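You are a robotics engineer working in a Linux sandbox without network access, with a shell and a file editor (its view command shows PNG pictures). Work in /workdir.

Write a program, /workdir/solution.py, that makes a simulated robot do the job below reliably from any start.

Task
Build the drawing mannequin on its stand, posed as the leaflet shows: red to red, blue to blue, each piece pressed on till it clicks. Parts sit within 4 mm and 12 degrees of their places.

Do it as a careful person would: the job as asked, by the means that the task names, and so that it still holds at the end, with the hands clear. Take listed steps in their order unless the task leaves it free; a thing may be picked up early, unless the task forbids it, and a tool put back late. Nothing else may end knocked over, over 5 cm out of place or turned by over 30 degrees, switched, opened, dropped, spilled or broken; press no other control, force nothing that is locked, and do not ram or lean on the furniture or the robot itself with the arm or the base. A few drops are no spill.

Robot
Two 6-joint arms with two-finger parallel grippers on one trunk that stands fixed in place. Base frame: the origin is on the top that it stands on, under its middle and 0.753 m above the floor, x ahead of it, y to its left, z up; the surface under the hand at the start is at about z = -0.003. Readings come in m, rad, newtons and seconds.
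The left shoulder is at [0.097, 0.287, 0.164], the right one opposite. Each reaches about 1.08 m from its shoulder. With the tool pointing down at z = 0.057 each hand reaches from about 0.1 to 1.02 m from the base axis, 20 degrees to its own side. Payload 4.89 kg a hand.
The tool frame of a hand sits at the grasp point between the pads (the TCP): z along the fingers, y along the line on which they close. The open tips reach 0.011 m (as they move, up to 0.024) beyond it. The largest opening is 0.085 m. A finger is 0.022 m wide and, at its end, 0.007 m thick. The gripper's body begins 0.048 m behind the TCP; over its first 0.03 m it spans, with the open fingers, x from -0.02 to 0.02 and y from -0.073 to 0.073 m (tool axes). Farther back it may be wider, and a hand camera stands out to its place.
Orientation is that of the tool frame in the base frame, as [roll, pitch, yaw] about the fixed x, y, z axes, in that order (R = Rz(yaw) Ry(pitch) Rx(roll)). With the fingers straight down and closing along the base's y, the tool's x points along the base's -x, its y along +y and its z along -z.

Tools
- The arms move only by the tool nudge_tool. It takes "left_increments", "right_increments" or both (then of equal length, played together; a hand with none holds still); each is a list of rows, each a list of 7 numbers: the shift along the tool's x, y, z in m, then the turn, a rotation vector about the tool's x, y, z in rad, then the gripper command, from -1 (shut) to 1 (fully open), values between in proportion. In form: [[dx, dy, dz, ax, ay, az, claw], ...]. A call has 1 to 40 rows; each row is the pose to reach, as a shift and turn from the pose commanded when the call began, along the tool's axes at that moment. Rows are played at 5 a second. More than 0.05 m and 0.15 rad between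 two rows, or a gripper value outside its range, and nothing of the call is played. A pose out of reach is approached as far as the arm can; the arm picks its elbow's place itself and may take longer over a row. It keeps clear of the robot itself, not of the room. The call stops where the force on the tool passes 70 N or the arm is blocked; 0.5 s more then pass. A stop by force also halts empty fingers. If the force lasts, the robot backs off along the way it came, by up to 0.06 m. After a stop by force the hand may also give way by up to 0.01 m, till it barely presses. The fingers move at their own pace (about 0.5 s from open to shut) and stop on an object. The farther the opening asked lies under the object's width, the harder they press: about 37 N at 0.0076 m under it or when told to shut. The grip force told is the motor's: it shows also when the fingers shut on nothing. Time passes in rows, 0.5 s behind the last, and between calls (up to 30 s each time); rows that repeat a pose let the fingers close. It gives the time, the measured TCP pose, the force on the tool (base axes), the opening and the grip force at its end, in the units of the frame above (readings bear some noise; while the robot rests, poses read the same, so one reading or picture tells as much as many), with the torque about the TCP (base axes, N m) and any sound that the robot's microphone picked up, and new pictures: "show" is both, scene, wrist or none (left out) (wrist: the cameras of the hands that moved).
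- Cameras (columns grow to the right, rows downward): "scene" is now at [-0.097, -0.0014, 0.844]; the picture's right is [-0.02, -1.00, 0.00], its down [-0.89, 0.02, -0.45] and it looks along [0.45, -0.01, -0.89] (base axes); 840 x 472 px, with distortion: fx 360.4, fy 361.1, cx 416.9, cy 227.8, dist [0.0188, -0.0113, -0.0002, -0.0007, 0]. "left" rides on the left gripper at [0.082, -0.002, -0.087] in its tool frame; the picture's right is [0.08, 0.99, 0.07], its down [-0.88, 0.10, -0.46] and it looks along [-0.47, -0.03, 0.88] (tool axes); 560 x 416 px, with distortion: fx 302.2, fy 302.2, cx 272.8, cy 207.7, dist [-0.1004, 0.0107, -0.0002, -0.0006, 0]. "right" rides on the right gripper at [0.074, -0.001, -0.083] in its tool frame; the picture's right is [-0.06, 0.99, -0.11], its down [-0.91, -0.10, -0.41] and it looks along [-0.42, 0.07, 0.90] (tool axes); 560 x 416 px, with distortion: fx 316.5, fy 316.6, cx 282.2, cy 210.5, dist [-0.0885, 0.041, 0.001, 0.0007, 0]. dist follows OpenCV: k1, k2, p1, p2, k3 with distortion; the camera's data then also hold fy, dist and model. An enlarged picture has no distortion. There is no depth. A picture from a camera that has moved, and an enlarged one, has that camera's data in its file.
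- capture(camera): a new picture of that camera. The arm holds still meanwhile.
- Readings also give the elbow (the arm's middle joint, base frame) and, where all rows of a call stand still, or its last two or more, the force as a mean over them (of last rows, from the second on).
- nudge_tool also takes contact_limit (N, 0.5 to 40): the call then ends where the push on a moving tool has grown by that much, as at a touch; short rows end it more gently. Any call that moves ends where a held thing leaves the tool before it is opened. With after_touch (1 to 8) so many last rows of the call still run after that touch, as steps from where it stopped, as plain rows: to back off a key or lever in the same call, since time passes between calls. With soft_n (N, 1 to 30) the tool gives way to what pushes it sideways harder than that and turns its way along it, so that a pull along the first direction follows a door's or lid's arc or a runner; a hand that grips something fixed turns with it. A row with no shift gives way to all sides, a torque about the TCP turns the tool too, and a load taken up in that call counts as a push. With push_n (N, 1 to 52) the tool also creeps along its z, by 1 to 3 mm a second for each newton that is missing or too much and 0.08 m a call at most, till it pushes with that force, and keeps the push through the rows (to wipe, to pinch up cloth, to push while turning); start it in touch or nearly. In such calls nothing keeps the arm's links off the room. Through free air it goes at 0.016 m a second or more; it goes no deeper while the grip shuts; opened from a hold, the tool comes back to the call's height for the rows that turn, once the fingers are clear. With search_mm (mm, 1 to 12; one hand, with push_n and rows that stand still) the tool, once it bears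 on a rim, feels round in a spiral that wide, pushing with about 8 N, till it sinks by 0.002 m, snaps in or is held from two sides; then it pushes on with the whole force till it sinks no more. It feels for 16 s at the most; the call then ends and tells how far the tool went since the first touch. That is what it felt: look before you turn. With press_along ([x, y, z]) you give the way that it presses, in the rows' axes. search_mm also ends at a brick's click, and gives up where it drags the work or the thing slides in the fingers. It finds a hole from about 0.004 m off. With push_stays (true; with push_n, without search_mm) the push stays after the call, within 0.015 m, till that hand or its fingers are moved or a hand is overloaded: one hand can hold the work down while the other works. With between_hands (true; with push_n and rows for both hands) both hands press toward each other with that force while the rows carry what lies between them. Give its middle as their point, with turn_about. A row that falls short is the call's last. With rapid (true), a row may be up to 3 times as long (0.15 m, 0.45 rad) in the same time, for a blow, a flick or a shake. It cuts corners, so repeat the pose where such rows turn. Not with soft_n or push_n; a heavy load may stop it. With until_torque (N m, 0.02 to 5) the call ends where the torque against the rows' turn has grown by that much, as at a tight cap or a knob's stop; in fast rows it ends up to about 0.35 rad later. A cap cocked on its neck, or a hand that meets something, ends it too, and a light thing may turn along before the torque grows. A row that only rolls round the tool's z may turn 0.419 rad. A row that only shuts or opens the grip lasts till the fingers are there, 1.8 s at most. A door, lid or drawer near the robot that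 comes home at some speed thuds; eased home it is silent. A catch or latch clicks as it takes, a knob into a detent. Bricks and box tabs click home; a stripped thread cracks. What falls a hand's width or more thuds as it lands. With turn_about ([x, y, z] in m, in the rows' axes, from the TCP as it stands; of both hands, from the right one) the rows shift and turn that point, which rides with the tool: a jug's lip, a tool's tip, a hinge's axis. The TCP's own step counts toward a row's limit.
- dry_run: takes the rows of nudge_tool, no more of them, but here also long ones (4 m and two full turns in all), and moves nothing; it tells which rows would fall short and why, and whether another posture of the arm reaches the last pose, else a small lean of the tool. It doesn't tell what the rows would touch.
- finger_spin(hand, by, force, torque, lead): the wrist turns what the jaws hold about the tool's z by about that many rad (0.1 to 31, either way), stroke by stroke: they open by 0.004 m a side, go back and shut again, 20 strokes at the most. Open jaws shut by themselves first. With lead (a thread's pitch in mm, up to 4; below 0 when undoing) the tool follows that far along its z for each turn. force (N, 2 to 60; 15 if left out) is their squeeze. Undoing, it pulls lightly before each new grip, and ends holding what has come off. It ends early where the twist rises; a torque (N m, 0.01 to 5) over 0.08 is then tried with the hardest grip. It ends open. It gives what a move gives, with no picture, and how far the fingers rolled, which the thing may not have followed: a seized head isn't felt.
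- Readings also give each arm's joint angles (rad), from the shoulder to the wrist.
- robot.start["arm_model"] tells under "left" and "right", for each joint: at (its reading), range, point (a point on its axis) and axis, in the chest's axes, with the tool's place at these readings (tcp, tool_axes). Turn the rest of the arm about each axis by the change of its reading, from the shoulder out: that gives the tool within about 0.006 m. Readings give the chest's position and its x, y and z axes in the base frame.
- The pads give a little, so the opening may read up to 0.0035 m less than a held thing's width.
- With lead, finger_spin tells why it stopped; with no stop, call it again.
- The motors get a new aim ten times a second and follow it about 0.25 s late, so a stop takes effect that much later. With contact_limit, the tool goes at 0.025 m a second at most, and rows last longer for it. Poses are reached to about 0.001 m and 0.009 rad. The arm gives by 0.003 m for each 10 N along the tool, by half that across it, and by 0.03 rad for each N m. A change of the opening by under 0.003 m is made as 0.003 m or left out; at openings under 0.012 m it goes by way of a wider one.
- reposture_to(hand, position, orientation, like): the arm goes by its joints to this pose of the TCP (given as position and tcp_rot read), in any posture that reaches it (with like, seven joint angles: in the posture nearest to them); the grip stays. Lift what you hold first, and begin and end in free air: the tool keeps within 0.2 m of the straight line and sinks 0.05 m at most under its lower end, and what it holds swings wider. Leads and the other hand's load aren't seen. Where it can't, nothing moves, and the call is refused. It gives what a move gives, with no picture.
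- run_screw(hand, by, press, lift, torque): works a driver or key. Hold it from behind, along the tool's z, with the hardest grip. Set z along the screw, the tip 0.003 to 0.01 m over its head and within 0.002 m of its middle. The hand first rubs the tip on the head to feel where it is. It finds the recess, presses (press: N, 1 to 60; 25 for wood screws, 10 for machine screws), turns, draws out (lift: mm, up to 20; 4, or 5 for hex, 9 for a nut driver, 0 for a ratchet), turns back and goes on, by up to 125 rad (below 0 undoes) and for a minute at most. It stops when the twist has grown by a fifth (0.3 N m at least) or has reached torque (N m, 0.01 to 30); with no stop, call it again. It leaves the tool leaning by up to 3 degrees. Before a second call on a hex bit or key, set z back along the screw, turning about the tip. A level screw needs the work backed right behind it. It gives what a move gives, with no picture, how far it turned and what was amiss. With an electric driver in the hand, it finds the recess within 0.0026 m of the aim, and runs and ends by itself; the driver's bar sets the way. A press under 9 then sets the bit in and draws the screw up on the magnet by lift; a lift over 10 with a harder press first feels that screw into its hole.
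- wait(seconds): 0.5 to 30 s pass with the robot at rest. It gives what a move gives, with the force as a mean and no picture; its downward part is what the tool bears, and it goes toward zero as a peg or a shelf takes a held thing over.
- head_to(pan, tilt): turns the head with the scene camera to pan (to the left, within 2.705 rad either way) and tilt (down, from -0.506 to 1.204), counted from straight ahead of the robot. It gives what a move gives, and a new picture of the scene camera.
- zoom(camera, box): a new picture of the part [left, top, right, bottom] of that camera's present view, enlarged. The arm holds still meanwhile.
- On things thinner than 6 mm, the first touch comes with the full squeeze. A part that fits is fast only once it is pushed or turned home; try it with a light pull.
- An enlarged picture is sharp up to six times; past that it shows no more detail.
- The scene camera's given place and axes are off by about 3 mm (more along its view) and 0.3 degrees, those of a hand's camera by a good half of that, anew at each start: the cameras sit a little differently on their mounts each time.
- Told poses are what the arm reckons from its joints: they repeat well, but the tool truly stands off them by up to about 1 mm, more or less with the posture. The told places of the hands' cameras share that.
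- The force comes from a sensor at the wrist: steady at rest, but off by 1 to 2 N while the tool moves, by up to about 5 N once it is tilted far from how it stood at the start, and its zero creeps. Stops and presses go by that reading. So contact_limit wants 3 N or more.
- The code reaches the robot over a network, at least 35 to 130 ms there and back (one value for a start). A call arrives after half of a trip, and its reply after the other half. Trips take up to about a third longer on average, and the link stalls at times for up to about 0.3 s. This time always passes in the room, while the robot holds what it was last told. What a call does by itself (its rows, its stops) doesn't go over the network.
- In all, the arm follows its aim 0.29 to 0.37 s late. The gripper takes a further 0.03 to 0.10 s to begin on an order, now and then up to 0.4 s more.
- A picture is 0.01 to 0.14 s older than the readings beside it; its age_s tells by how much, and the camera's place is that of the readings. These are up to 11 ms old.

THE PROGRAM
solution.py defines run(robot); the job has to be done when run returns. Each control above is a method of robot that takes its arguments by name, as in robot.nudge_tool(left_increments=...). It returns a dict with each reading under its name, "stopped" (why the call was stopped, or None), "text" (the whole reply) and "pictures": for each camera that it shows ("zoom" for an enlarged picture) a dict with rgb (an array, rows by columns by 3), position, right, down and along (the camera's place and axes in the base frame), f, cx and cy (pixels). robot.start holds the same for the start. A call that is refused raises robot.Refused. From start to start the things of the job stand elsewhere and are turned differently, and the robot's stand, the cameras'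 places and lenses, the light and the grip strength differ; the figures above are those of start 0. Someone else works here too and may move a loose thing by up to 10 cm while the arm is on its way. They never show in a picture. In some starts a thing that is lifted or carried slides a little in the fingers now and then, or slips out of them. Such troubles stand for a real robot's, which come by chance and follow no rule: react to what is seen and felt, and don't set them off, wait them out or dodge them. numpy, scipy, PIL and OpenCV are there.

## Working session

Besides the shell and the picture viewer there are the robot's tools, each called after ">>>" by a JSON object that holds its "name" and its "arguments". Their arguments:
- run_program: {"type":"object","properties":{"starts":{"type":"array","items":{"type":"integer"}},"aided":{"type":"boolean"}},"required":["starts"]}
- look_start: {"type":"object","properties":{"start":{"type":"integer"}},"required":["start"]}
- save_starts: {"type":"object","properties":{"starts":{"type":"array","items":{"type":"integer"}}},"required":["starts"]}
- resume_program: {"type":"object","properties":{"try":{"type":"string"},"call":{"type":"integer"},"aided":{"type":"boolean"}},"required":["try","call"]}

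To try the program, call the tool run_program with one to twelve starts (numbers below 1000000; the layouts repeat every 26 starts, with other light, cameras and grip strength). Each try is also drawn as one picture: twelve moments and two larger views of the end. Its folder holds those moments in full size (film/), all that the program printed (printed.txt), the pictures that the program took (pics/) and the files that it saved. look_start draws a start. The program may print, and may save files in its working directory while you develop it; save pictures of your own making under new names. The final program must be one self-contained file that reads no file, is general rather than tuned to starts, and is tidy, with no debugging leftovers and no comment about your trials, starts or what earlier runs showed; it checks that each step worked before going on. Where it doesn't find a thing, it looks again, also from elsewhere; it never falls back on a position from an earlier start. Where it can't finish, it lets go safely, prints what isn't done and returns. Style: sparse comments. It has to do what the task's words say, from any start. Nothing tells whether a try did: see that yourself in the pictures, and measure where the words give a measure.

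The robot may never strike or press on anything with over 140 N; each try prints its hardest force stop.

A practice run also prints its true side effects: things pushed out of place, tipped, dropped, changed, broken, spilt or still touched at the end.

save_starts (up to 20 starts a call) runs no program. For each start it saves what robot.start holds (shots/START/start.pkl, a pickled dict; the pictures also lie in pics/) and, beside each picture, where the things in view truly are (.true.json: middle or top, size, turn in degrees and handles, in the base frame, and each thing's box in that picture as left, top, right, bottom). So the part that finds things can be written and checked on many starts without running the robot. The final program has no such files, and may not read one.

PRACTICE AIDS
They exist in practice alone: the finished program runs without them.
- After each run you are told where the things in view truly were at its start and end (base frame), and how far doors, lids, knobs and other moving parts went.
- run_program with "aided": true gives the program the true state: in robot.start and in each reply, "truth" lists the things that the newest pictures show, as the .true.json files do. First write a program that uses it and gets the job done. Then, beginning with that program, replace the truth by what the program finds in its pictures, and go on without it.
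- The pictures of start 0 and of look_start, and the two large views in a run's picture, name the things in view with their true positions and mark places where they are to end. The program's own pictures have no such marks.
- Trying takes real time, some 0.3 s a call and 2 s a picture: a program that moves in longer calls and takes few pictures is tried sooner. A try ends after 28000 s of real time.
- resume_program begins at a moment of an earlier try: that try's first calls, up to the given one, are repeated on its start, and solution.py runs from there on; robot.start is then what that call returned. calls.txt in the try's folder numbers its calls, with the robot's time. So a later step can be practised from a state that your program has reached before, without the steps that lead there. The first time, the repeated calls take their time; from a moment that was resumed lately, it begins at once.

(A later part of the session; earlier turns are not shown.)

View /workdir/pics/m1.png

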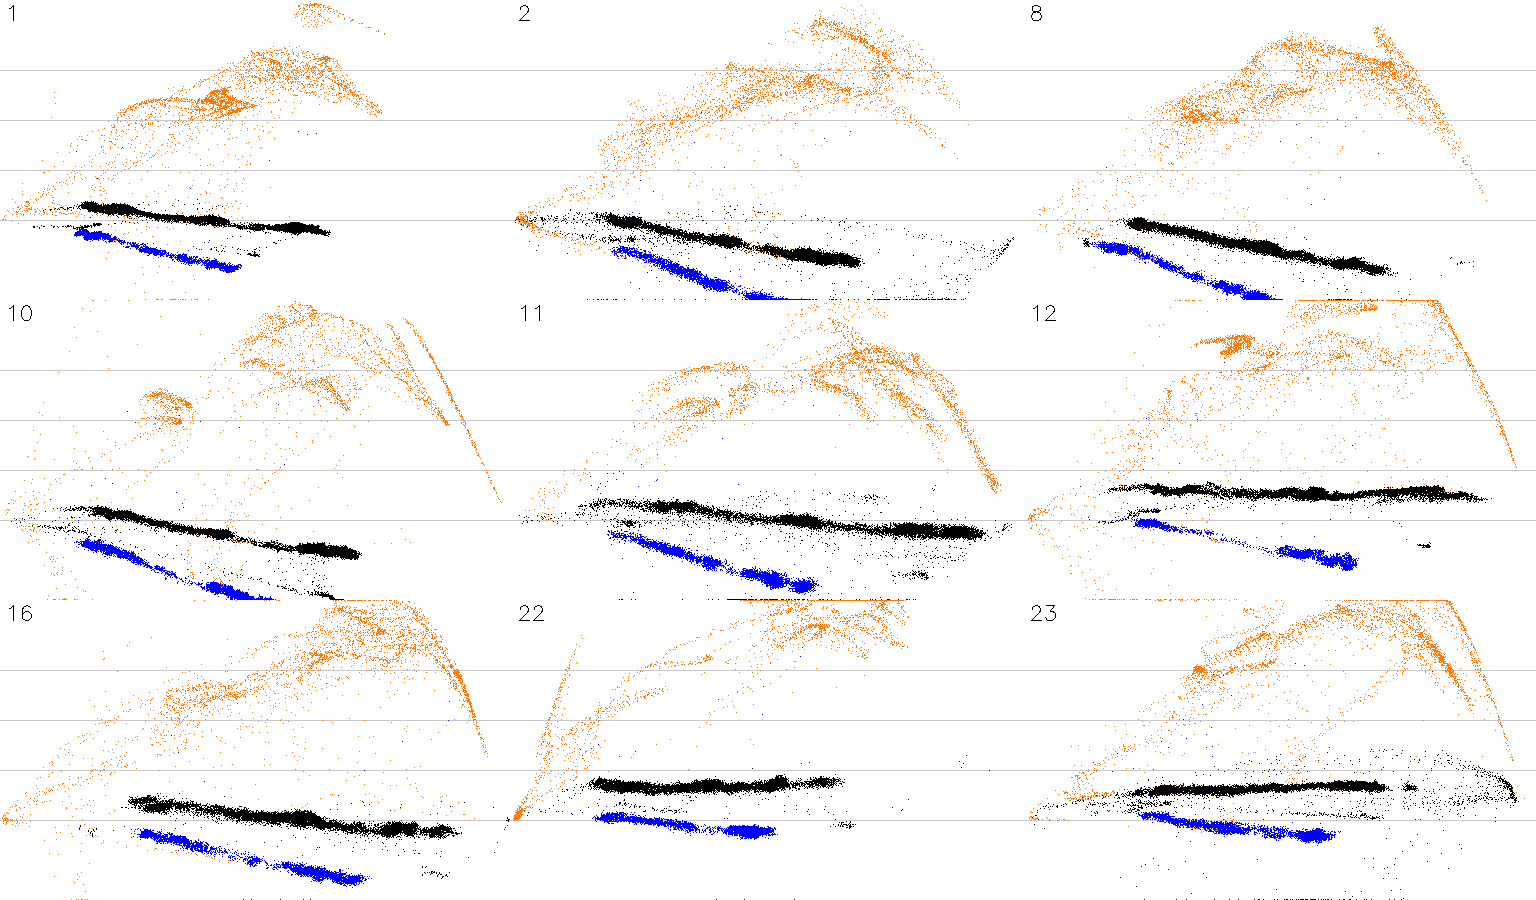

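```bash
cd /workdir && ls -la . src dev && wc -l src/*.py && cat src/00_geometry.py src/10_shapes.py src/12_kit.py src/14_shape.py
```

```text
.:
total 40
drwxr-xr-x  9 agent agent 4096 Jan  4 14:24 .
drwxr-xr-x 22 root  root  4096 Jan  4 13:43 ..
drwxr-xr-x  2 agent agent 4096 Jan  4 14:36 dev
drwxr-xr-x  3 agent agent 4096 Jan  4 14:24 old
drwxr-xr-x  2 agent agent 4096 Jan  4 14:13 pics
drwxr-xr-x 25 agent agent 4096 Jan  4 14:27 runs
drwxr-xr-x 31 agent agent 4096 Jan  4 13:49 shots
-rw-r--r--  1 agent agent  771 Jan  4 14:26 solution.py
drwxr-xr-x  2 agent agent 4096 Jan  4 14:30 src
drwxr-xr-x  3 agent agent 4096 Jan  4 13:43 start0

dev:
total 160
drwxr-xr-x 2 agent agent 4096 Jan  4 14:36 .
drwxr-xr-x 9 agent agent 4096 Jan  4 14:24 ..
-rw-r--r-- 1 agent agent 1686 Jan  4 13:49 base0.py
-rw-r--r-- 1 agent agent  457 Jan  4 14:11 corr0.pkl
-rw-r--r-- 1 agent agent 1193 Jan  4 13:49 e1.py
-rw-r--r-- 1 agent agent  467 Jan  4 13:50 e2.py
-rw-r--r-- 1 agent agent  898 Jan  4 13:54 e3.py
-rw-r--r-- 1 agent agent 1404 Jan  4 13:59 e4.py
-rw-r--r-- 1 agent agent 1792 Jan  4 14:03 e5.py
-rw-r--r-- 1 agent agent 1169 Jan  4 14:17 e6.py
-rw-r--r-- 1 agent agent 1366 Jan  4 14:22 e7.py
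-rw-r--r-- 1 agent agent 2551 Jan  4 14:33 layout1.pkl
-rw-r--r-- 1 agent agent 2559 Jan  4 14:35 layout10.pkl
-rw-r--r-- 1 agent agent 1705 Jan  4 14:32 layout11.pkl
-rw-r--r-- 1 agent agent 2222 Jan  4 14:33 layout12.pkl
-rw-r--r-- 1 agent agent 2556 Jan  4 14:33 layout13.pkl
-rw-r--r-- 1 agent agent 1355 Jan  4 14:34 layout16.pkl
-rw-r--r-- 1 agent agent 2893 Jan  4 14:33 layout2.pkl
-rw-r--r-- 1 agent agent 2381 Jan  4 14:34 layout22.pkl
-rw-r--r-- 1 agent agent 1707 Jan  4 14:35 layout23.pkl
-rw-r--r-- 1 agent agent 2548 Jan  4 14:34 layout4.pkl
-rw-r--r-- 1 agent agent 3064 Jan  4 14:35 layout8.pkl
-rw-r--r-- 1 agent agent  916 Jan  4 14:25 lib.py
-rw-r--r-- 1 agent agent  543 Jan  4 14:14 mkx.py
-rw-r--r-- 1 agent agent  554 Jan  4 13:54 mont.py
-rw-r--r-- 1 agent agent 2582 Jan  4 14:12 partfit.py
-rw-r--r-- 1 agent agent 1002 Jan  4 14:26 poses_chest.pkl
-rw-r--r-- 1 agent agent 1181 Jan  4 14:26 poses_shin.pkl
-rw-r--r-- 1 agent agent 1873 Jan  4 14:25 shapefit.py
-rw-r--r-- 1 agent agent 1765 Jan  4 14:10 standfit.py
-rw-r--r-- 1 agent agent  821 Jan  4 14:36 svy.py
-rw-r--r-- 1 agent agent  531 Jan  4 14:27 t1.py
-rw-r--r-- 1 agent agent 1486 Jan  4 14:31 t2.py
-rw-r--r-- 1 agent agent 1581 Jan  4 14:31 t3.py
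-rw-r--r-- 1 agent agent  316 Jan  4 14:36 t4.py
-rw-r--r-- 1 agent agent 1118 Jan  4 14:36 t5.py
-rw-r--r-- 1 agent agent 1324 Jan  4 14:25 tplan.py
-rw-r--r-- 1 agent agent  832 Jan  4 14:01 tri.py
-rw-r--r-- 1 agent agent  626 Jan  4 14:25 world0.py
-rw-r--r-- 1 agent agent 3733 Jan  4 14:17 xcommon.py

src:
total 100
drwxr-xr-x 2 agent agent  4096 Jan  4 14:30 .
drwxr-xr-x 9 agent agent  4096 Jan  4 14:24 ..
-rw-r--r-- 1 agent agent  2652 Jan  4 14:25 00_geometry.py
-rw-r--r-- 1 agent agent  2618 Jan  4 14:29 10_shapes.py
-rw-r--r-- 1 agent agent  3119 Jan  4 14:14 12_kit.py
-rw-r--r-- 1 agent agent  3328 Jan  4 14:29 14_shape.py
-rw-r--r-- 1 agent agent 11433 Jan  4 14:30 20_vision.py
-rw-r--r-- 1 agent agent  7965 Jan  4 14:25 30_body.py
-rw-r--r-- 1 agent agent  4170 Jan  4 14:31 35_room.py
-rw-r--r-- 1 agent agent 13440 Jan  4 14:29 40_rig.py
-rw-r--r-- 1 agent agent 13956 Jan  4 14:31 45_find.py
-rw-r--r-- 1 agent agent 13897 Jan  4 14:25 50_plans.py
  119 src/00_geometry.py
   56 src/10_shapes.py
   39 src/12_kit.py
   54 src/14_shape.py
  234 src/20_vision.py
  159 src/30_body.py
   93 src/35_room.py
  262 src/40_rig.py
  249 src/45_find.py
  237 src/50_plans.py
 1502 total
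"""Builds the drawing mannequin on its stand."""
import copy
import functools
import heapq
import itertools

import cv2
import numpy as np
from scipy.linalg import block_diag
from scipy.optimize import least_squares
from scipy.spatial import ConvexHull
from scipy.spatial.transform import Rotation

MM = 0.001
X, Y, Z = np.eye(3)
HANDS = ('left', 'right')
OTHER = {'left': 'right', 'right': 'left'}


class Trouble(Exception):
    """A step did not work; the caller may try it another way."""


# ---------------------------------------------------------------- geometry

def norm(v):
    return np.linalg.norm(v, axis=-1)


def unit(v):
    v = np.asarray(v, float)
    return v / np.maximum(norm(v), 1e-12)[..., None]


def turn(vector):
    return Rotation.from_rotvec(vector).as_matrix()


def turn_of(matrix):
    return Rotation.from_matrix(matrix).as_rotvec()


def turn_onto(a, b):
    axis = np.cross(a, b)
    if norm(axis) < 1e-9:
        axis = np.cross(a, X if abs(a[0]) < 0.9 else Y) * 1e-9
    return turn(unit(axis) * np.arctan2(norm(axis), np.dot(a, b)))


def frame(position=(0, 0, 0), axes=None):
    pose = np.eye(4)
    pose[:3, 3] = position
    if axes is not None:
        pose[:3, :3] = axes
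    return pose


def inverse(pose):
    return frame(-pose[:3, :3].T @ pose[:3, 3], pose[:3, :3].T)


def apply(pose, points):
    return np.asarray(points) @ pose[:3, :3].T + pose[:3, 3]


def shifted(pose, shift):
    return frame(pose[:3, 3] + shift, pose[:3, :3])


def turned(pose, axes, about):
    return frame(about + axes @ (pose[:3, 3] - about), axes @ pose[:3, :3])


def between(a, b, share):
    way = turn_of(b[:3, :3] @ a[:3, :3].T)
    return frame(a[:3, 3] + share * (b[:3, 3] - a[:3, 3]), turn(way * share) @ a[:3, :3])


def apart(a, b):
    return norm(a[:3, 3] - b[:3, 3]), norm(turn_of(a[:3, :3].T @ b[:3, :3]))


def angle(a, b):
    return np.arccos(np.clip(np.dot(unit(a), unit(b)), -1, 1))


def heading(azimuth, elevation=0.0):
    return np.array([np.cos(azimuth) * np.cos(elevation), np.sin(azimuth) * np.cos(elevation),
                     np.sin(elevation)])


def azimuth_of(v):
    return np.arctan2(v[1], v[0])


def lattice(*values):
    return np.stack(np.meshgrid(*values, indexing='ij'), -1).reshape(-1, len(values)).astype(float)


def corners(low, high):
    return lattice(*zip(low, high))


def spun(pose, by):
    return pose @ frame(axes=turn(by * Z))


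def backed(tool, distance):
    return tool @ frame(-distance * Z)


def circle(count):
    return np.linspace(0, 2 * np.pi, count, endpoint=False)


def ramp(value, low, high):
    return np.clip((value - low) / (high - low), 0, 1)


# ---------------------------------------------------------------- shapes

def along_loop(loop, spacing):
    """Evenly spaced points on a closed polygon, and its direction at each."""
    steps = np.roll(loop, -1, 0) - loop
    ends = np.cumsum(norm(steps))
    at = np.arange(spacing / 2, ends[-1], spacing)
    side = np.searchsorted(ends, at)
    ways = unit(steps[side])
    return loop[side] + steps[side] - ways * (ends[side] - at)[:, None], ways


class Lump:
    """A convex piece of one colour."""

    def __init__(self, points, colour='wood'):
        self.points, self.colour = np.reshape(points, (-1, 3)), colour
        planes = ConvexHull(self.points).equations
        self.planes = planes[np.unique(planes[:, :3].round(2), axis=0, return_index=True)[1]]
        self.centre = (self.points.min(0) + self.points.max(0)) / 2
        self.radius = norm(self.points - self.centre).max()

    def crossed(self, start, ends, margin):
        """Which of the segments from start to the ends meet this lump, grown by the margin."""
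        ways = ends - start
        result = norm(np.cross(unit(ways), self.centre - start)) < self.radius + 2 * margin
        if result.any():
            rate = ways[result] @ self.planes[:, :3].T
            rate[np.abs(rate) < 1e-12] = 1e-12
            at = (margin - self.planes[:, :3] @ start - self.planes[:, 3]) / rate
            enter = np.where(rate < 0, at, 0).max(1)
            result[result] = np.maximum(enter, 0) < np.minimum(np.where(rate > 0, at, 1).min(1), 1)
        return result

    def distance(self, points):
        return (points @ self.planes[:, :3].T + self.planes[:, 3]).max(-1)

    def skin(self, spacing):
        low, high = self.points.min(0), self.points.max(0)
        grid = lattice(*(np.arange(a - spacing, b + spacing, spacing) for a, b in zip(low, high)))
        ways = grid[np.abs(self.distance(grid)) < 0.6 * spacing] - self.centre
        depth = -(self.planes[:, :3] @ self.centre + self.planes[:, 3])
        return self.centre + ways / np.maximum((ways @ self.planes[:, :3].T / depth).max(1), 1e-6)[:, None]


def lathe(rings, at=(0, 0, 0), squareness=2.0, sides=32):
    """Points of rings (height, radius) or (height, half width, half depth) round an upright axis."""
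    turns = circle(sides)
    x, y = (np.sign(v) * np.abs(v) ** (2 / squareness) for v in (np.cos(turns), np.sin(turns)))
    return np.array([np.c_[ring[1] * x, ring[-1] * y, np.full(sides, ring[0])] for ring in rings]) + at


def facets(rings):
    return np.stack([rings[:-1, :-1], rings[:-1, 1:], rings[1:, 1:], rings[1:, :-1]], 2).reshape(-1, 4, 3)


# Measures in mm. A part's origin is the mouth of its socket, z is up as it stands in the figure.
# Turned pieces are rings of (height, radius), oval ones of (height, half width, half depth).
KIT = {
    'peg': [(0, 2.9), (5.65, 2.9), (6.7, 1.95)],
    'stand': dict(turned=[[(-18.4, 56.2), (-17.3, 57.3), (-6.2, 57.35), (-2.66, 55.8), (0, 51.55)]],
                  pegs=[(-16.85, 0, 0), (16.85, 0, 0)], pad=(12.02, 0.82, -22.73)),
    'foot': dict(sole=[(9.75, 4.9), (8.73, 7.09), (6.09, 8.13), (-19.8, 9.7), (-30.26, 6.35), (-32.5, 3.04)],
                 edge=[(0, 3.3), (1.1, 0.85), (3.1, 0), (8.6, 0), (10.3, 0.76), (11.2, 2.8)],
                 painted=[[(11, 6.3), (12.3, 7.0), (14.2, 7.36), (16.75, 6.89), (18.2, 5.96)]], pegs=[(0, 0, 18.3)]),
    'shin': dict(turned=[[(0, 6.2), (2, 6.64), (10, 7.05)],
                         [(9, 6.83), (24, 8.57), (29.88, 8.93), (35.72, 7.76), (37.28, 6.08)],
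                         [(37, 5.9), (38.72, 7.23), (41.85, 7.92), (44.7, 7.23), (45.7, 6.2)]],
                 pegs=[(0, 0, 45.8)], ring=[(3.04, 6.87), (8.96, 7.03)]),
    'thigh': dict(turned=[[(0, 7.13), (2, 7.8), (26, 10.1), (32.53, 10.57), (38.59, 9.16), (40.15, 6.91)],
                          [(39.76, 6.65), (41.59, 8.06), (44.1, 8.51), (46.57, 7.6), (47.55, 6.4)]],
                  pegs=[(0, 0, 47.7)], ring=[(3.03, 8.03), (8.9, 8.47)]),
    'hip': dict(turned=[[(0, 23.72, 13.19), (2.37, 26.41, 14.46), (8.94, 26.89, 14.72), (17.88, 24.39, 13.29),
                         (23.76, 18.79, 10.38), (25.7, 5, 3)]],
                squareness=2.58, pegs=[(0, 0, 25.8)]),
    'waist': dict(turned=[[(0, 8.0), (2.8, 10.2), (7.9, 11.34), (12.9, 10.25), (15.85, 7.9)]], pegs=[(0, 0, 15.95)]),
    'chest': dict(turned=[[(0, 12.89, 8.8), (2.03, 14.23, 9.81), (18.1, 18.13, 12.55), (28.82, 20.4, 13.81),
                           (38.25, 17.12, 11.69), (41.45, 10.7, 6.85)]],
                  squareness=2.0, pegs=[(0, 0, 41.6)], shoulder=(30.6, 0, 28.74),
                  cup=[(-9.97, 2.85), (-7.43, 6.43), (-4.02, 8.06), (0, 8.35)],
                  strut=[(16, -3.4, 21.2), (26, 3.4, 26.1)]),
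    'neck': dict(turned=[[(0, 7.32), (2, 7.32), (4, 6.76)], [(3, 6.77), (13, 6.7), (13.95, 6.25)]],
                 pegs=[(0, 0, 14.05)]),
    'head': dict(turned=[[(0, 6.42), (3.02, 8.93), (10.03, 11.43), (18.05, 12.89), (24.89, 12.46), (30.78, 9.89),
                          (34.26, 5.43), (35.17, 1)]], pegs=[]),
    'arm': dict(turned=[[(0, 6.49), (2.41, 7.86), (5.66, 8.86), (10.76, 8.48), (14.79, 5.68), (16.22, 1)]],
                elbow=[(-14.9, 5.0), (-11.68, 6.98), (-7.27, 7.53), (-2.73, 7.0), (0, 5.82)],
                shaft=[(6, 4.7), (12.06, 6.83), (20.11, 7.18), (33.93, 6.07), (39, 4.35)], shaft_height=7.42,
                pegs=[(43.5, 0, 14.9)], ring=[(3, 8.0), (7, 8.8), (11, 8.3)]),
    'forearm': dict(turned=[[(0, 6.09), (2, 6.87), (10, 7.52), (24, 6.56), (32.86, 5.15), (35.12, 3.76)],
                            [(34.72, 4.03), (37.9, 5.85), (43.79, 7.17), (49.74, 6.51), (53.52, 3.98), (54.69, 1)]],
                    pegs=[], ring=[(3.05, 7.16), (8.96, 7.47)]),
}


class Shape:
    """A part as convex lumps, with its paint, its pegs and the seams that show on it."""

    def __init__(self, kind, colour, scale):
        spec, size = KIT[kind], scale * MM
        self.kind, self.colour = kind, colour
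        self.round = kind in ('shin', 'thigh', 'waist', 'neck', 'head', 'forearm')
        self.spacing = (2.0 if kind == 'stand' else 1.0) * MM
        self.pegs = np.reshape(spec['pegs'], (-1, 3))
        pieces = [(lathe(rings, squareness=spec.get('squareness', 2), sides=96 if kind == 'stand' else 32), 'wood')
                  for rings in spec.get('turned', [])]
        paint, seams = [], []
        if 'ring' in spec:
            band = lathe(spec['ring'])
            paint.append((facets(band[:, np.r_[:32, 0]]), colour))
            seams += [(loop, None) for loop in band if self.round]
        if kind == 'stand':
            radius, heel, toe = spec['pad']
            pad = lathe([(0, radius)], sides=46)[0] @ turn(Z * np.pi / 46).T
            pad[:, 1] += np.where(pad[:, 1] > 0, heel, toe)
            paint += [(pad[None] + peg, side) for peg, side in zip(self.pegs, ('red', 'blue'))]
            seams += [(pad + peg, Z) for peg in self.pegs]
        elif kind == 'foot':
            sole = np.array([(x, y, 0) for y, x in spec['sole']] + [(-x, y, 0) for y, x in spec['sole'][::-1]])
            inward = unit(np.cross(np.roll(sole, -1, 0) - sole, Z))
            inward = unit(inward + np.roll(inward, 1, 0))
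            pieces.append((np.array([sole + inset * inward + height * Z for height, inset in spec['edge']]), 'wood'))
            pieces.append((lathe(spec['painted'][0]), colour))
        elif kind == 'hip':
            paint += [(facets(pieces[0][0][:-1, np.r_[-3:4] + k]), side) for k, side in ((16, 'red'), (0, 'blue'))]
        elif kind == 'chest':
            for flip, side in (([-1, 1, 1], 'red'), ([1, 1, 1], 'blue')):
                self.pegs = np.r_[self.pegs, [np.multiply(spec['shoulder'], flip)]]
                pieces += [(corners(*spec['strut']) * flip, 'wood'), (lathe(spec['cup'], self.pegs[-1]), side)]
        elif kind == 'arm':
            pieces.append((lathe(spec['shaft'])[..., ::-1] + spec['shaft_height'] * Z, 'wood'))
            pieces.append((lathe(spec['elbow'], self.pegs[0]), 'wood'))
        pieces += [(lathe(KIT['peg'], peg, sides=16), 'metal') for peg in self.pegs]
        self.pegs = self.pegs * size
        self.lumps = [Lump(points * size, tone) for points, tone in pieces]
        self.paint = [(polygons * size, tone) for polygons, tone in paint]
        self.seams = []
        for loop, normal in seams:
            points, ways = along_loop(loop * size, self.spacing)
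            self.seams.append((points, ways, unit(points * [1, 1, 0]) if normal is None else 0 * points + normal))
        self.points = np.concatenate([lump.points for lump in self.lumps])
        self.centre = (self.points.min(0) + self.points.max(0)) / 2
        self.radius = norm(self.points - self.centre).max()
        self.skin = np.concatenate([lump.skin(2.5 * self.spacing) for lump in self.lumps])
        self.balls = np.array([(*lump.centre, lump.radius) for lump in self.lumps])
        if kind == 'stand':
            self.balls = size * np.array([(*(40 * heading(k) - 12 * Z), 22) for k in circle(10)] + [(0, 0, -20, 33)])
```

```bash
cd /workdir && cat src/20_vision.py src/30_body.py
```

```text
# ---------------------------------------------------------------- vision

def camera_pose(picture):
    axes = np.c_[picture['right'], picture['down'], picture['along']]
    return frame(picture['position'], Rotation.from_matrix(axes).as_matrix())


class View:
    """A picture with its camera's pose and lens."""

    def __init__(self, picture, correction=np.eye(4), stretch=1.0, white=(1, 1, 1)):
        self.rgb = np.asarray(picture['rgb'], np.uint8)
        self.told = camera_pose(picture)
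        self.pose = self.told @ correction
        self.focal = stretch * np.array([picture['f'], picture.get('fy') or picture['f']], float)
        self.centre = np.array([picture['cx'], picture['cy']], float)
        self.size = np.array(self.rgb.shape[1::-1])
        self.lens = None if picture.get('dist') is None else np.array(picture['dist'], float)
        self.white = np.array(white, np.float32)
        self.hands, self.arms = [], FIXED_BALLS[FIXED_BALLS[:, 2] < 0.5]

    @property
    def eye(self):
        return self.pose[:3, 3]

    def imagined(self, pose, hands):
        view = copy.copy(self)
        view.pose, view.hands = pose, hands
        return view

    def cut(self, low, high, factor):
        """A part of this view, scaled down."""
        view = copy.copy(self)
        view.size = np.ceil((high - low) * factor).astype(int)
        view.focal, view.centre = self.focal * factor, (self.centre - low) * factor
        soft = cv2.GaussianBlur(self.rgb, (0, 0), 0.35 / factor)
        view.rgb = cv2.warpAffine(soft, factor * np.c_[np.eye(2), -low], tuple(view.size.tolist()))
        return view

    def project(self, points, pose=None):
        local = apply(inverse(self.pose if pose is None else pose), points)
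        flat = local[..., :2] / np.maximum(local[..., 2:], 1e-3)
        if self.lens is not None:
            square = np.minimum((flat ** 2).sum(-1, keepdims=True), 2.5)
            flat = flat * (1 + self.lens[0] * square + self.lens[1] * square ** 2)
        return flat * self.focal + self.centre

    def rays(self, pixels):
        flat = (np.asarray(pixels, float) - self.centre) / self.focal
        if self.lens is not None:
            flat = cv2.undistortPoints(flat.reshape(-1, 1, 2), np.eye(3), self.lens).reshape(flat.shape)
        return unit(flat @ self.pose[:3, :2].T + self.pose[:3, 2])

    def on_level(self, pixels, height):
        rays = self.rays(pixels)
        return self.eye + rays * (height - self.eye[2]) / np.minimum(rays[..., 2:], -0.02)

    def shows(self, pixels, border=0):
        return ((pixels >= border) & (pixels <= self.size - 1 - border)).all(-1)

    def pixels_per_metre(self, point):
        return self.focal[0] / max(apply(inverse(self.pose), point)[2], 0.02)

    def smooth(self):
        return cv2.GaussianBlur(self.rgb.astype(np.float32), (0, 0), 0.9)

    def tints(self, rgb):
        """How much each colour looks like wood, red paint and blue paint."""
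        red, green, blue = np.moveaxis(np.log(rgb / self.white + 8), -1, 0)
        is_red = ramp(red - green, 0.55, 0.85)
        is_wood = ramp(red - blue, 0.22, 0.45) * (1 - is_red)
        return is_wood, is_red, ramp(blue - red, 0.55, 0.85)


def sample(image, pixels):
    pixels = np.asarray(pixels, np.float32)
    return cv2.remap(image, pixels[..., 0], pixels[..., 1], cv2.INTER_LINEAR, borderMode=cv2.BORDER_REPLICATE)


def hidden(eye, points, bodies, margin=0.0):
    """Which points lie behind or in the given (lumps, pose) bodies."""
    result = np.zeros(len(points), bool)
    for lumps, pose in bodies:
        back = inverse(pose)
        local_eye, local = apply(back, eye), apply(back, points)
        for lump in lumps:
            result |= lump.crossed(local_eye, local, margin)
    return result


def outline(shape, pose, view, others=()):
    """Visible points on a shape's outline and seams: in its frame, in the picture, their normals, and
    whether they part wood or paint from the background."""
    eye = apply(inverse(pose), view.eye)
    found = []
    for lump in shape.lumps:
        flat = view.project(apply(pose, lump.points)).astype(np.float32)
        ring = lump.points[cv2.convexHull(flat, returnPoints=False)[:, 0]]
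        points, ways = along_loop(ring, shape.spacing)
        behind = eye + 2 * (points - eye)
        keep, free = np.ones(len(points), bool), np.full(len(points), lump.colour != 'metal')
        for rest in shape.lumps:
            if rest is not lump:
                over = rest.crossed(eye, behind, 0.15 * MM)
                free &= ~over
                keep &= ~(over if rest.colour == lump.colour else rest.crossed(eye, points, 0.15 * MM))
        found.append((points[keep], ways[keep], free[keep]))
    for points, ways, normals in shape.seams:
        keep = (unit(eye - points) * normals).sum(1) > 0.2
        keep &= ~hidden(eye, points + 0.8 * MM * normals, [(shape.lumps, np.eye(4))], 0.3 * MM)
        found.append((points[keep], ways[keep], np.zeros(keep.sum(), bool)))
    points, ways, free = (np.concatenate(column) for column in zip(*found))
    world = apply(pose, points)
    pixels = view.project(world)
    step = unit(view.project(apply(pose, points + 0.1 * MM * ways)) - pixels)
    keep = view.shows(pixels, 4) & ~hidden(view.eye, world, view.hands, 1.5 * MM)
    keep[keep] = ~hidden(view.eye, world[keep], others, 0.5 * MM)
    return points[keep], pixels[keep], np.c_[step[:, 1], -step[:, 0]][keep], free[keep]


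def motion(view, points, normals, about):
    """Pixels along the normals for each metre of shift and each radian of turn about a point."""
    moved = view.project(points[:, None] + 1e-5 * np.eye(3)) - view.project(points)[:, None]
    by_shift = (moved * normals[:, None]).sum(-1) / 1e-5
    return np.c_[by_shift, np.cross(points - about, by_shift)]


class Edges:
    """The edges that a picture shows across a shape's expected outline."""

    def __init__(self, shape, pose, view, image, reach, others):
        self.view = view
        self.points, self.pixels, self.normals, free = outline(shape, pose, view, others)
        self.scale = view.pixels_per_metre(apply(pose, shape.centre))
        self.offsets = self.strength = np.zeros((0, 1))
        if not len(self.points):
            return
        count = int(max(reach * self.scale, 3)) + 4
        steps = np.arange(-count, count + 1.0)
        line = self.pixels[:, None] + steps[:, None] * self.normals[:, None]
        beside = 1.5 * self.normals[:, None, ::-1] * [1, -1]
        colours = sum(sample(image, line + k * beside) for k in (-1, 0, 1)) / 3
        change = colours[:, 2:] - colours[:, :-2]
        grey = change.mean(-1)
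        slope = np.hypot(grey, 1.5 * norm(change - grey[..., None]))
        before, here, after = slope[:, 1:-3], slope[:, 2:-2], slope[:, 3:-1]
        peak = (here >= before) & (here > after)
        self.offsets = steps[3:-3] + peak * 0.5 * (after - before) / np.maximum(2 * here - before - after, 1e-6)
        contrast = (here / (3 + 0.04 * colours[:, 3:-3].mean(-1))) ** 2
        tinted = np.minimum(sum(view.tints(colours)), 1)
        fitting = (0.25 + 0.75 * tinted[:, :-6]) * (1 - 0.6 * tinted[:, 6:])
        self.seen = peak * contrast / (1 + contrast)
        self.strength = self.seen * np.where(free[:, None], fitting, 0.6)

    def pull(self, expected, spread):
        """Where each point's edge most likely is, in pixels along its normal, and how sure that is."""
        spread = max(spread * self.scale, 0.8)
        weights = self.strength * np.exp(-0.5 * ((self.offsets - expected[:, None]) / spread) ** 2)
        sharp = weights ** 2 + 1e-20
        best = weights.max(1)
        return (sharp * self.offsets).sum(1) / sharp.sum(1), best / (best + 0.2)

    def support(self):
        if not len(self.points):
            return np.zeros(0, bool)
        return ((np.abs(self.offsets) < max(0.25 * MM * self.scale, 1.0)) & (self.seen > 0.4)).any(1)


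class Guess:
    """A shape, where it is thought to be and how far off that may be."""

    def __init__(self, shape, pose, shift=5 * MM, tilt=0.2, spin=0.2):
        self.shape, self.first, self.pose = shape, pose, pose
        axis = np.outer(pose[:3, 2], pose[:3, 2])
        self.belief = block_diag(np.diag(1 / (np.ones(3) * shift) ** 2),
                                 (np.eye(3) - axis) / tilt ** 2 + axis / (0.003 if shape.round else spin) ** 2)
        self.edges, self.support = [], 0.0

    @property
    def centre(self):
        return apply(self.pose, self.shape.centre)

    def gone(self):
        return np.r_[self.centre - apply(self.first, self.shape.centre),
                     turn_of(self.pose[:3, :3] @ self.first[:3, :3].T)]


def fit(guesses, views, spread=2 * MM, slack=0.3 * MM, others=()):
    """Moves the guesses till their outlines lie on the edges in the views, each of which may be out of
    place by its slack. Gives how far things appear shifted in each view."""
    images = [view.smooth() for view in views]
    belief = block_diag(*(guess.belief for guess in guesses),
                        np.diag(np.repeat(1 / np.broadcast_to(slack, len(views)) ** 2, 3)))
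    shifts, count = np.zeros((len(views), 3)), 6 * len(guesses)

    def find_edges(reach):
        for guess in guesses:
            rest = [*others, *((other.shape.lumps, other.pose) for other in guesses if other is not guess)]
            guess.edges = [Edges(guess.shape, shifted(guess.pose, shift), view, image, reach,
                                 [(lumps, shifted(pose, shift)) for lumps, pose in rest])
                           for view, image, shift in zip(views, images, shifts)]

    for spread in np.geomspace(spread, 0.15 * MM, max(int(np.log(spread / (0.15 * MM)) / 0.45), 0) + 2):
        find_edges(3 * spread)
        terms = [(edges, np.r_[6 * i:6 * i + 6, count + 3 * j:count + 3 * j + 3],
                  motion(edges.view, apply(guess.pose, edges.points), edges.normals, guess.centre)[:, np.r_[:6, :3]])
                 for i, guess in enumerate(guesses) for j, edges in enumerate(guess.edges)]
        gone = np.concatenate([*(guess.gone() for guess in guesses), *shifts])
        step = 0 * gone
        for _ in range(4):
            left, right = belief.copy(), -belief @ gone
            for edges, columns, rates in terms:
                offset, weight = edges.pull(rates @ step[columns], spread)
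                weight = weight / max(1.5, spread * edges.scale) ** 2
                left[np.ix_(columns, columns)] += rates.T @ (rates * weight[:, None])
                right[columns] += rates.T @ (offset * weight)
            step = np.linalg.solve(left, right)
        for guess, change in zip(guesses, step[:count].reshape(-1, 6)):
            guess.pose = shifted(turned(guess.pose, turn(change[3:]), guess.centre), change[:3])
        shifts += step[count:].reshape(-1, 3)
    find_edges(0.5 * MM)
    for guess in guesses:
        support = np.concatenate([edges.support() for edges in guess.edges])
        guess.support = support.sum() / max(len(support), 20)
    return shifts


def insight(shape, pose, view, about, others=()):
    """What a view would tell of a shape's shift and its turn about a point, as an information matrix."""
    points, _, normals, _ = outline(shape, pose, view, others)
    rates = motion(view, apply(pose, points), normals, about) / view.pixels_per_metre(about)
    return rates.T @ rates / (0.5 * MM) ** 2


# ---------------------------------------------------------------- the robot's body

SHOULDER = np.array([0.06, -0.42, 0.164])
UPPER_ARM, LOWER_ARM, WRIST_SIDE, WRIST_AHEAD, HAND_LENGTH = 0.425, 0.392, 0.134, 0.1, 0.242
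MIRROR = {'right': np.array([1.0, 1, 1]), 'left': np.array([1.0, -1, 1])}
JOINT_LOW = np.array([-1.6, -1.5, 0.25, -1.05, 0.35, -2.95])
JOINT_HIGH = np.array([2.2, 1.85, 2.72, 4.65, 2.79, 2.95])
FULL_OPENING = 0.085
PAD_HALF_WIDTH = 0.011


def skeleton(q):
    """Joint places and axes of a right arm for rows of joint angles."""
    q = np.atleast_2d(q).T[..., None]
    out = np.cos(q[0]) * X + np.sin(q[0]) * Y
    side = np.cos(q[0]) * Y - np.sin(q[0]) * X
    elbow = SHOULDER + UPPER_ARM * (np.sin(q[1]) * out + np.cos(q[1]) * Z)
    wrist = elbow + LOWER_ARM * (np.sin(q[1] + q[2]) * out + np.cos(q[1] + q[2]) * Z)
    pitch = q[1] + q[2] - q[3]
    ahead = np.cos(pitch) * out - np.sin(pitch) * Z
    up = np.sin(pitch) * out + np.cos(pitch) * Z
    across = np.sin(q[4]) * side + np.cos(q[4]) * up
    z = np.cos(q[4]) * side - np.sin(q[4]) * up
    x = np.sin(q[5]) * across - np.cos(q[5]) * ahead
    y = np.cos(q[5]) * across + np.sin(q[5]) * ahead
    tcp = wrist + WRIST_SIDE * side + WRIST_AHEAD * ahead + HAND_LENGTH * z
    return side, elbow, wrist, ahead, tcp, np.stack([x, y, z], -1)


def tool_poses(hand, q):
    tcp, axes = skeleton(q)[4:]
    poses = np.tile(np.eye(4), (len(tcp), 1, 1))
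    poses[:, :3, :3] = axes * np.outer(MIRROR[hand], MIRROR[hand])
    poses[:, :3, 3] = tcp * MIRROR[hand]
    return poses


def joint_angles(hand, poses):
    """Joint angles for tool poses, and by how much they stay inside the joints' ranges."""
    poses = np.reshape(poses, (-1, 4, 4))
    axes = poses[:, :3, :3] * np.outer(MIRROR[hand], MIRROR[hand])
    x, y, z = axes.transpose(2, 0, 1)
    centre = poses[:, :3, 3] * MIRROR[hand] - HAND_LENGTH * z - SHOULDER
    sine = WRIST_SIDE / norm(centre[:, :2])
    q0 = np.arctan2(centre[:, 1], centre[:, 0]) - np.arcsin(np.minimum(sine, 1))
    out = np.c_[np.cos(q0), np.sin(q0), 0 * q0]
    side = np.cross(Z, out)
    q4 = np.arccos(np.clip((z * side).sum(1), -1, 1))
    pitch = np.arctan2(-(z * out).sum(1), -z[:, 2])
    ahead = np.cos(pitch)[:, None] * out - np.sin(pitch)[:, None] * Z
    q5 = np.arctan2((y * ahead).sum(1), -(x * ahead).sum(1))
    wrist = centre - WRIST_AHEAD * ahead
    reach, rise = (wrist * out).sum(1), wrist[:, 2]
    cosine = (reach ** 2 + rise ** 2 - UPPER_ARM ** 2 - LOWER_ARM ** 2) / (2 * UPPER_ARM * LOWER_ARM)
    q2 = np.arccos(np.clip(cosine, -1, 1))
    q1 = np.arctan2(reach, rise) - np.arctan2(LOWER_ARM * np.sin(q2), UPPER_ARM + LOWER_ARM * np.cos(q2))
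    q = np.c_[q0, q1, q2, q1 + q2 - pitch, q4, q5]
    room = np.minimum(q - JOINT_LOW, JOINT_HIGH - q).min(1)
    return q, np.minimum(room, 0.8 - sine)


def tip_reach(opening):
    """How far the finger tips stand beyond the TCP."""
    return np.sqrt(0.0575 ** 2 - (opening / 2 - 0.0055) ** 2) - 0.033


def hand_boxes(opening):
    """The gripper as boxes (low and high corner) in the tool frame; the pads come first."""
    half, tip = opening / 2 / MM, tip_reach(opening) / MM
    knuckle = min(half + 60, 76)
    finger = [((-11, half, tip - 38), (11, half + 7.5, tip)),
              ((-8, half + 7, tip - 38), (8, half + 13.5, tip - 6)),
              ((-14, half + 1, tip - 54), (14, half + 20, tip - 37)),
              ((-14, half + 1, tip - 62), (14, half + 37, tip - 44)),
              ((-20, half / 2, tip - 78), (20, min(half + 46, 76), tip - 60))]
    boxes = []
    for (x0, y0, z0), (x1, y1, z1) in finger:
        boxes += [((x0, y0, z0), (x1, y1, z1)), ((x0, -y1, z0), (x1, -y0, z1))]
    boxes += [((-20, -knuckle, -98), (20, knuckle, -48)), ((-38, -42, -150), (38, 42, -94)),
              ((-58, -17, -123), (-33, 17, -81)), ((35, -8, -128), (75, 8, -100)),
              ((58, -20, -124), (108, 20, -74))]
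    return np.array(boxes) * MM


@functools.lru_cache(None)
def hand_lumps(opening):
    return [Lump(corners(*box)) for box in hand_boxes(opening)[:-2]]


def hand_balls(opening):
    half, tip = opening / 2 / MM, tip_reach(opening) / MM
    balls = [(0, 0, z, 46) for z in (-272, -232, -192, -152, -115)]
    balls += [(0, 0, -72, 34), (-45, 0, -102, 28), (83, 0, -100, 28), (52, 0, -116, 16)]
    for sign in (-1, 1):
        balls += [(0, sign * (half + 4), tip - 9, 14), (0, sign * (half + 6), tip - 28, 16),
                  (0, sign * (half + 17), tip - 53, 24), (0, sign * min(half + 38, 56), -70, 29)]
    return np.array(balls) * MM


def arm_balls(hand, q, in_tool):
    """Centres and radii of balls that cover the arm's links and those given in the tool frame."""
    side, elbow, wrist, ahead, tcp, axes = skeleton(q)
    shoulder = SHOULDER + 0 * side
    links = [(shoulder + 0.06 * side, shoulder + 0.163 * side, 4, 0.069),
             (shoulder + 0.138 * side, elbow + 0.138 * side, 10, 0.056),
             (elbow + 0.16 * side, elbow + 0.01 * side, 4, 0.07),
             (elbow + 0.007 * side, wrist + 0.007 * side, 10, 0.048),
             (wrist - 0.015 * side, wrist + 0.1 * side, 4, 0.048),
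             (wrist + WRIST_SIDE * side - 0.03 * ahead, wrist + WRIST_SIDE * side + 0.06 * ahead, 3, 0.047)]
    centres = [np.linspace(a, b, count, axis=1) for a, b, count, _ in links]
    centres.append(tcp[:, None] + in_tool[:, :3] @ axes.transpose(0, 2, 1))
    radii = [np.full(count, radius) for _, _, count, radius in links] + [in_tool[:, 3]]
    return np.concatenate(centres, 1) * MIRROR[hand], np.concatenate(radii)


UPPER_BALLS, LOWER_BALLS, WRIST_BALLS, HAND_BALLS = slice(0, 14), slice(18, 29), slice(28, None), slice(38, None)
FIXED_BALLS = np.array([(0.06, y, z, 0.078) for y in (-0.42, 0.42) for z in (0.02, 0.07, 0.12, 0.18)]
                       + [(0, 0, 0.005, 0.058), (0, 0, 0.045, 0.056), (0, 0, 0.09, 0.045), (-0.05, 0, 0.1, 0.045)]
                       + [(x, y, 0.088, 0.024) for x in (0.035, 0.06) for y in (-0.012, 0.012)]
                       + [(0, 0, z, 0.032) for z in np.arange(0.13, 0.5, 0.035)]
                       + [(-0.05, 0, z, 0.08) for z in (0.55, 0.65, 0.75, 0.85)])


def ball_gaps(centres, radii, others, other_radii):
    """The least gap for each row of balls to a set of balls, or to each row of other balls."""
    square = (centres ** 2).sum(-1)[..., None] + (others ** 2).sum(-1)[..., None, :]
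    square -= 2 * centres @ np.swapaxes(others, -1, -2)
    return (np.sqrt(np.maximum(square, 0)) - radii[:, None] - other_radii).min((1, 2))


def box_gap(points, boxes):
    if not len(points):
        return np.inf
    over = np.maximum(boxes[:, None, 0] - points, points - boxes[:, None, 1])
    return (norm(np.maximum(over, 0)) + np.minimum(over.max(-1), 0)).min()


def box_corners(boxes):
    return boxes[:, corners((0, 0, 0), (1, 1, 1)).astype(int), [0, 1, 2]].reshape(-1, 3)


def hand_gaps(boxes, poses, other_boxes):
    """The gaps between a gripper and others at the given poses in its frame."""
    own, theirs = np.broadcast_to(np.eye(3), (len(poses), 3, 3)), poses[:, :3, :3].transpose(0, 2, 1)
    ways = np.concatenate([own, theirs, unit(np.cross(own[:, :, None], theirs[:, None]) + 1e-6).reshape(-1, 9, 3)], 1)
    in_theirs = ways @ poses[:, :3, :3]
    centres = in_theirs @ other_boxes.mean(2).transpose(0, 2, 1) + ways @ poses[:, :3, 3:]
    halves = np.abs(in_theirs) @ np.ptp(other_boxes, axis=2).transpose(0, 2, 1) / 2
    gaps = np.abs((ways @ boxes.mean(1).T)[..., None] - centres[:, :, None]) - halves[:, :, None]
    return (gaps - (np.abs(ways) @ np.ptp(boxes, axis=1).T / 2)[..., None]).max(1).min((1, 2))


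def in_the_way(eye, points, centres, radii):
    """Whether any of the balls stands between the eye and each of the points."""
    ways = np.atleast_2d(points) - eye
    along = np.clip(unit(ways) @ (centres - eye).T, 0, norm(ways)[:, None])
    return (norm(eye + along[..., None] * unit(ways)[:, None] - centres) < radii).any(1)
```

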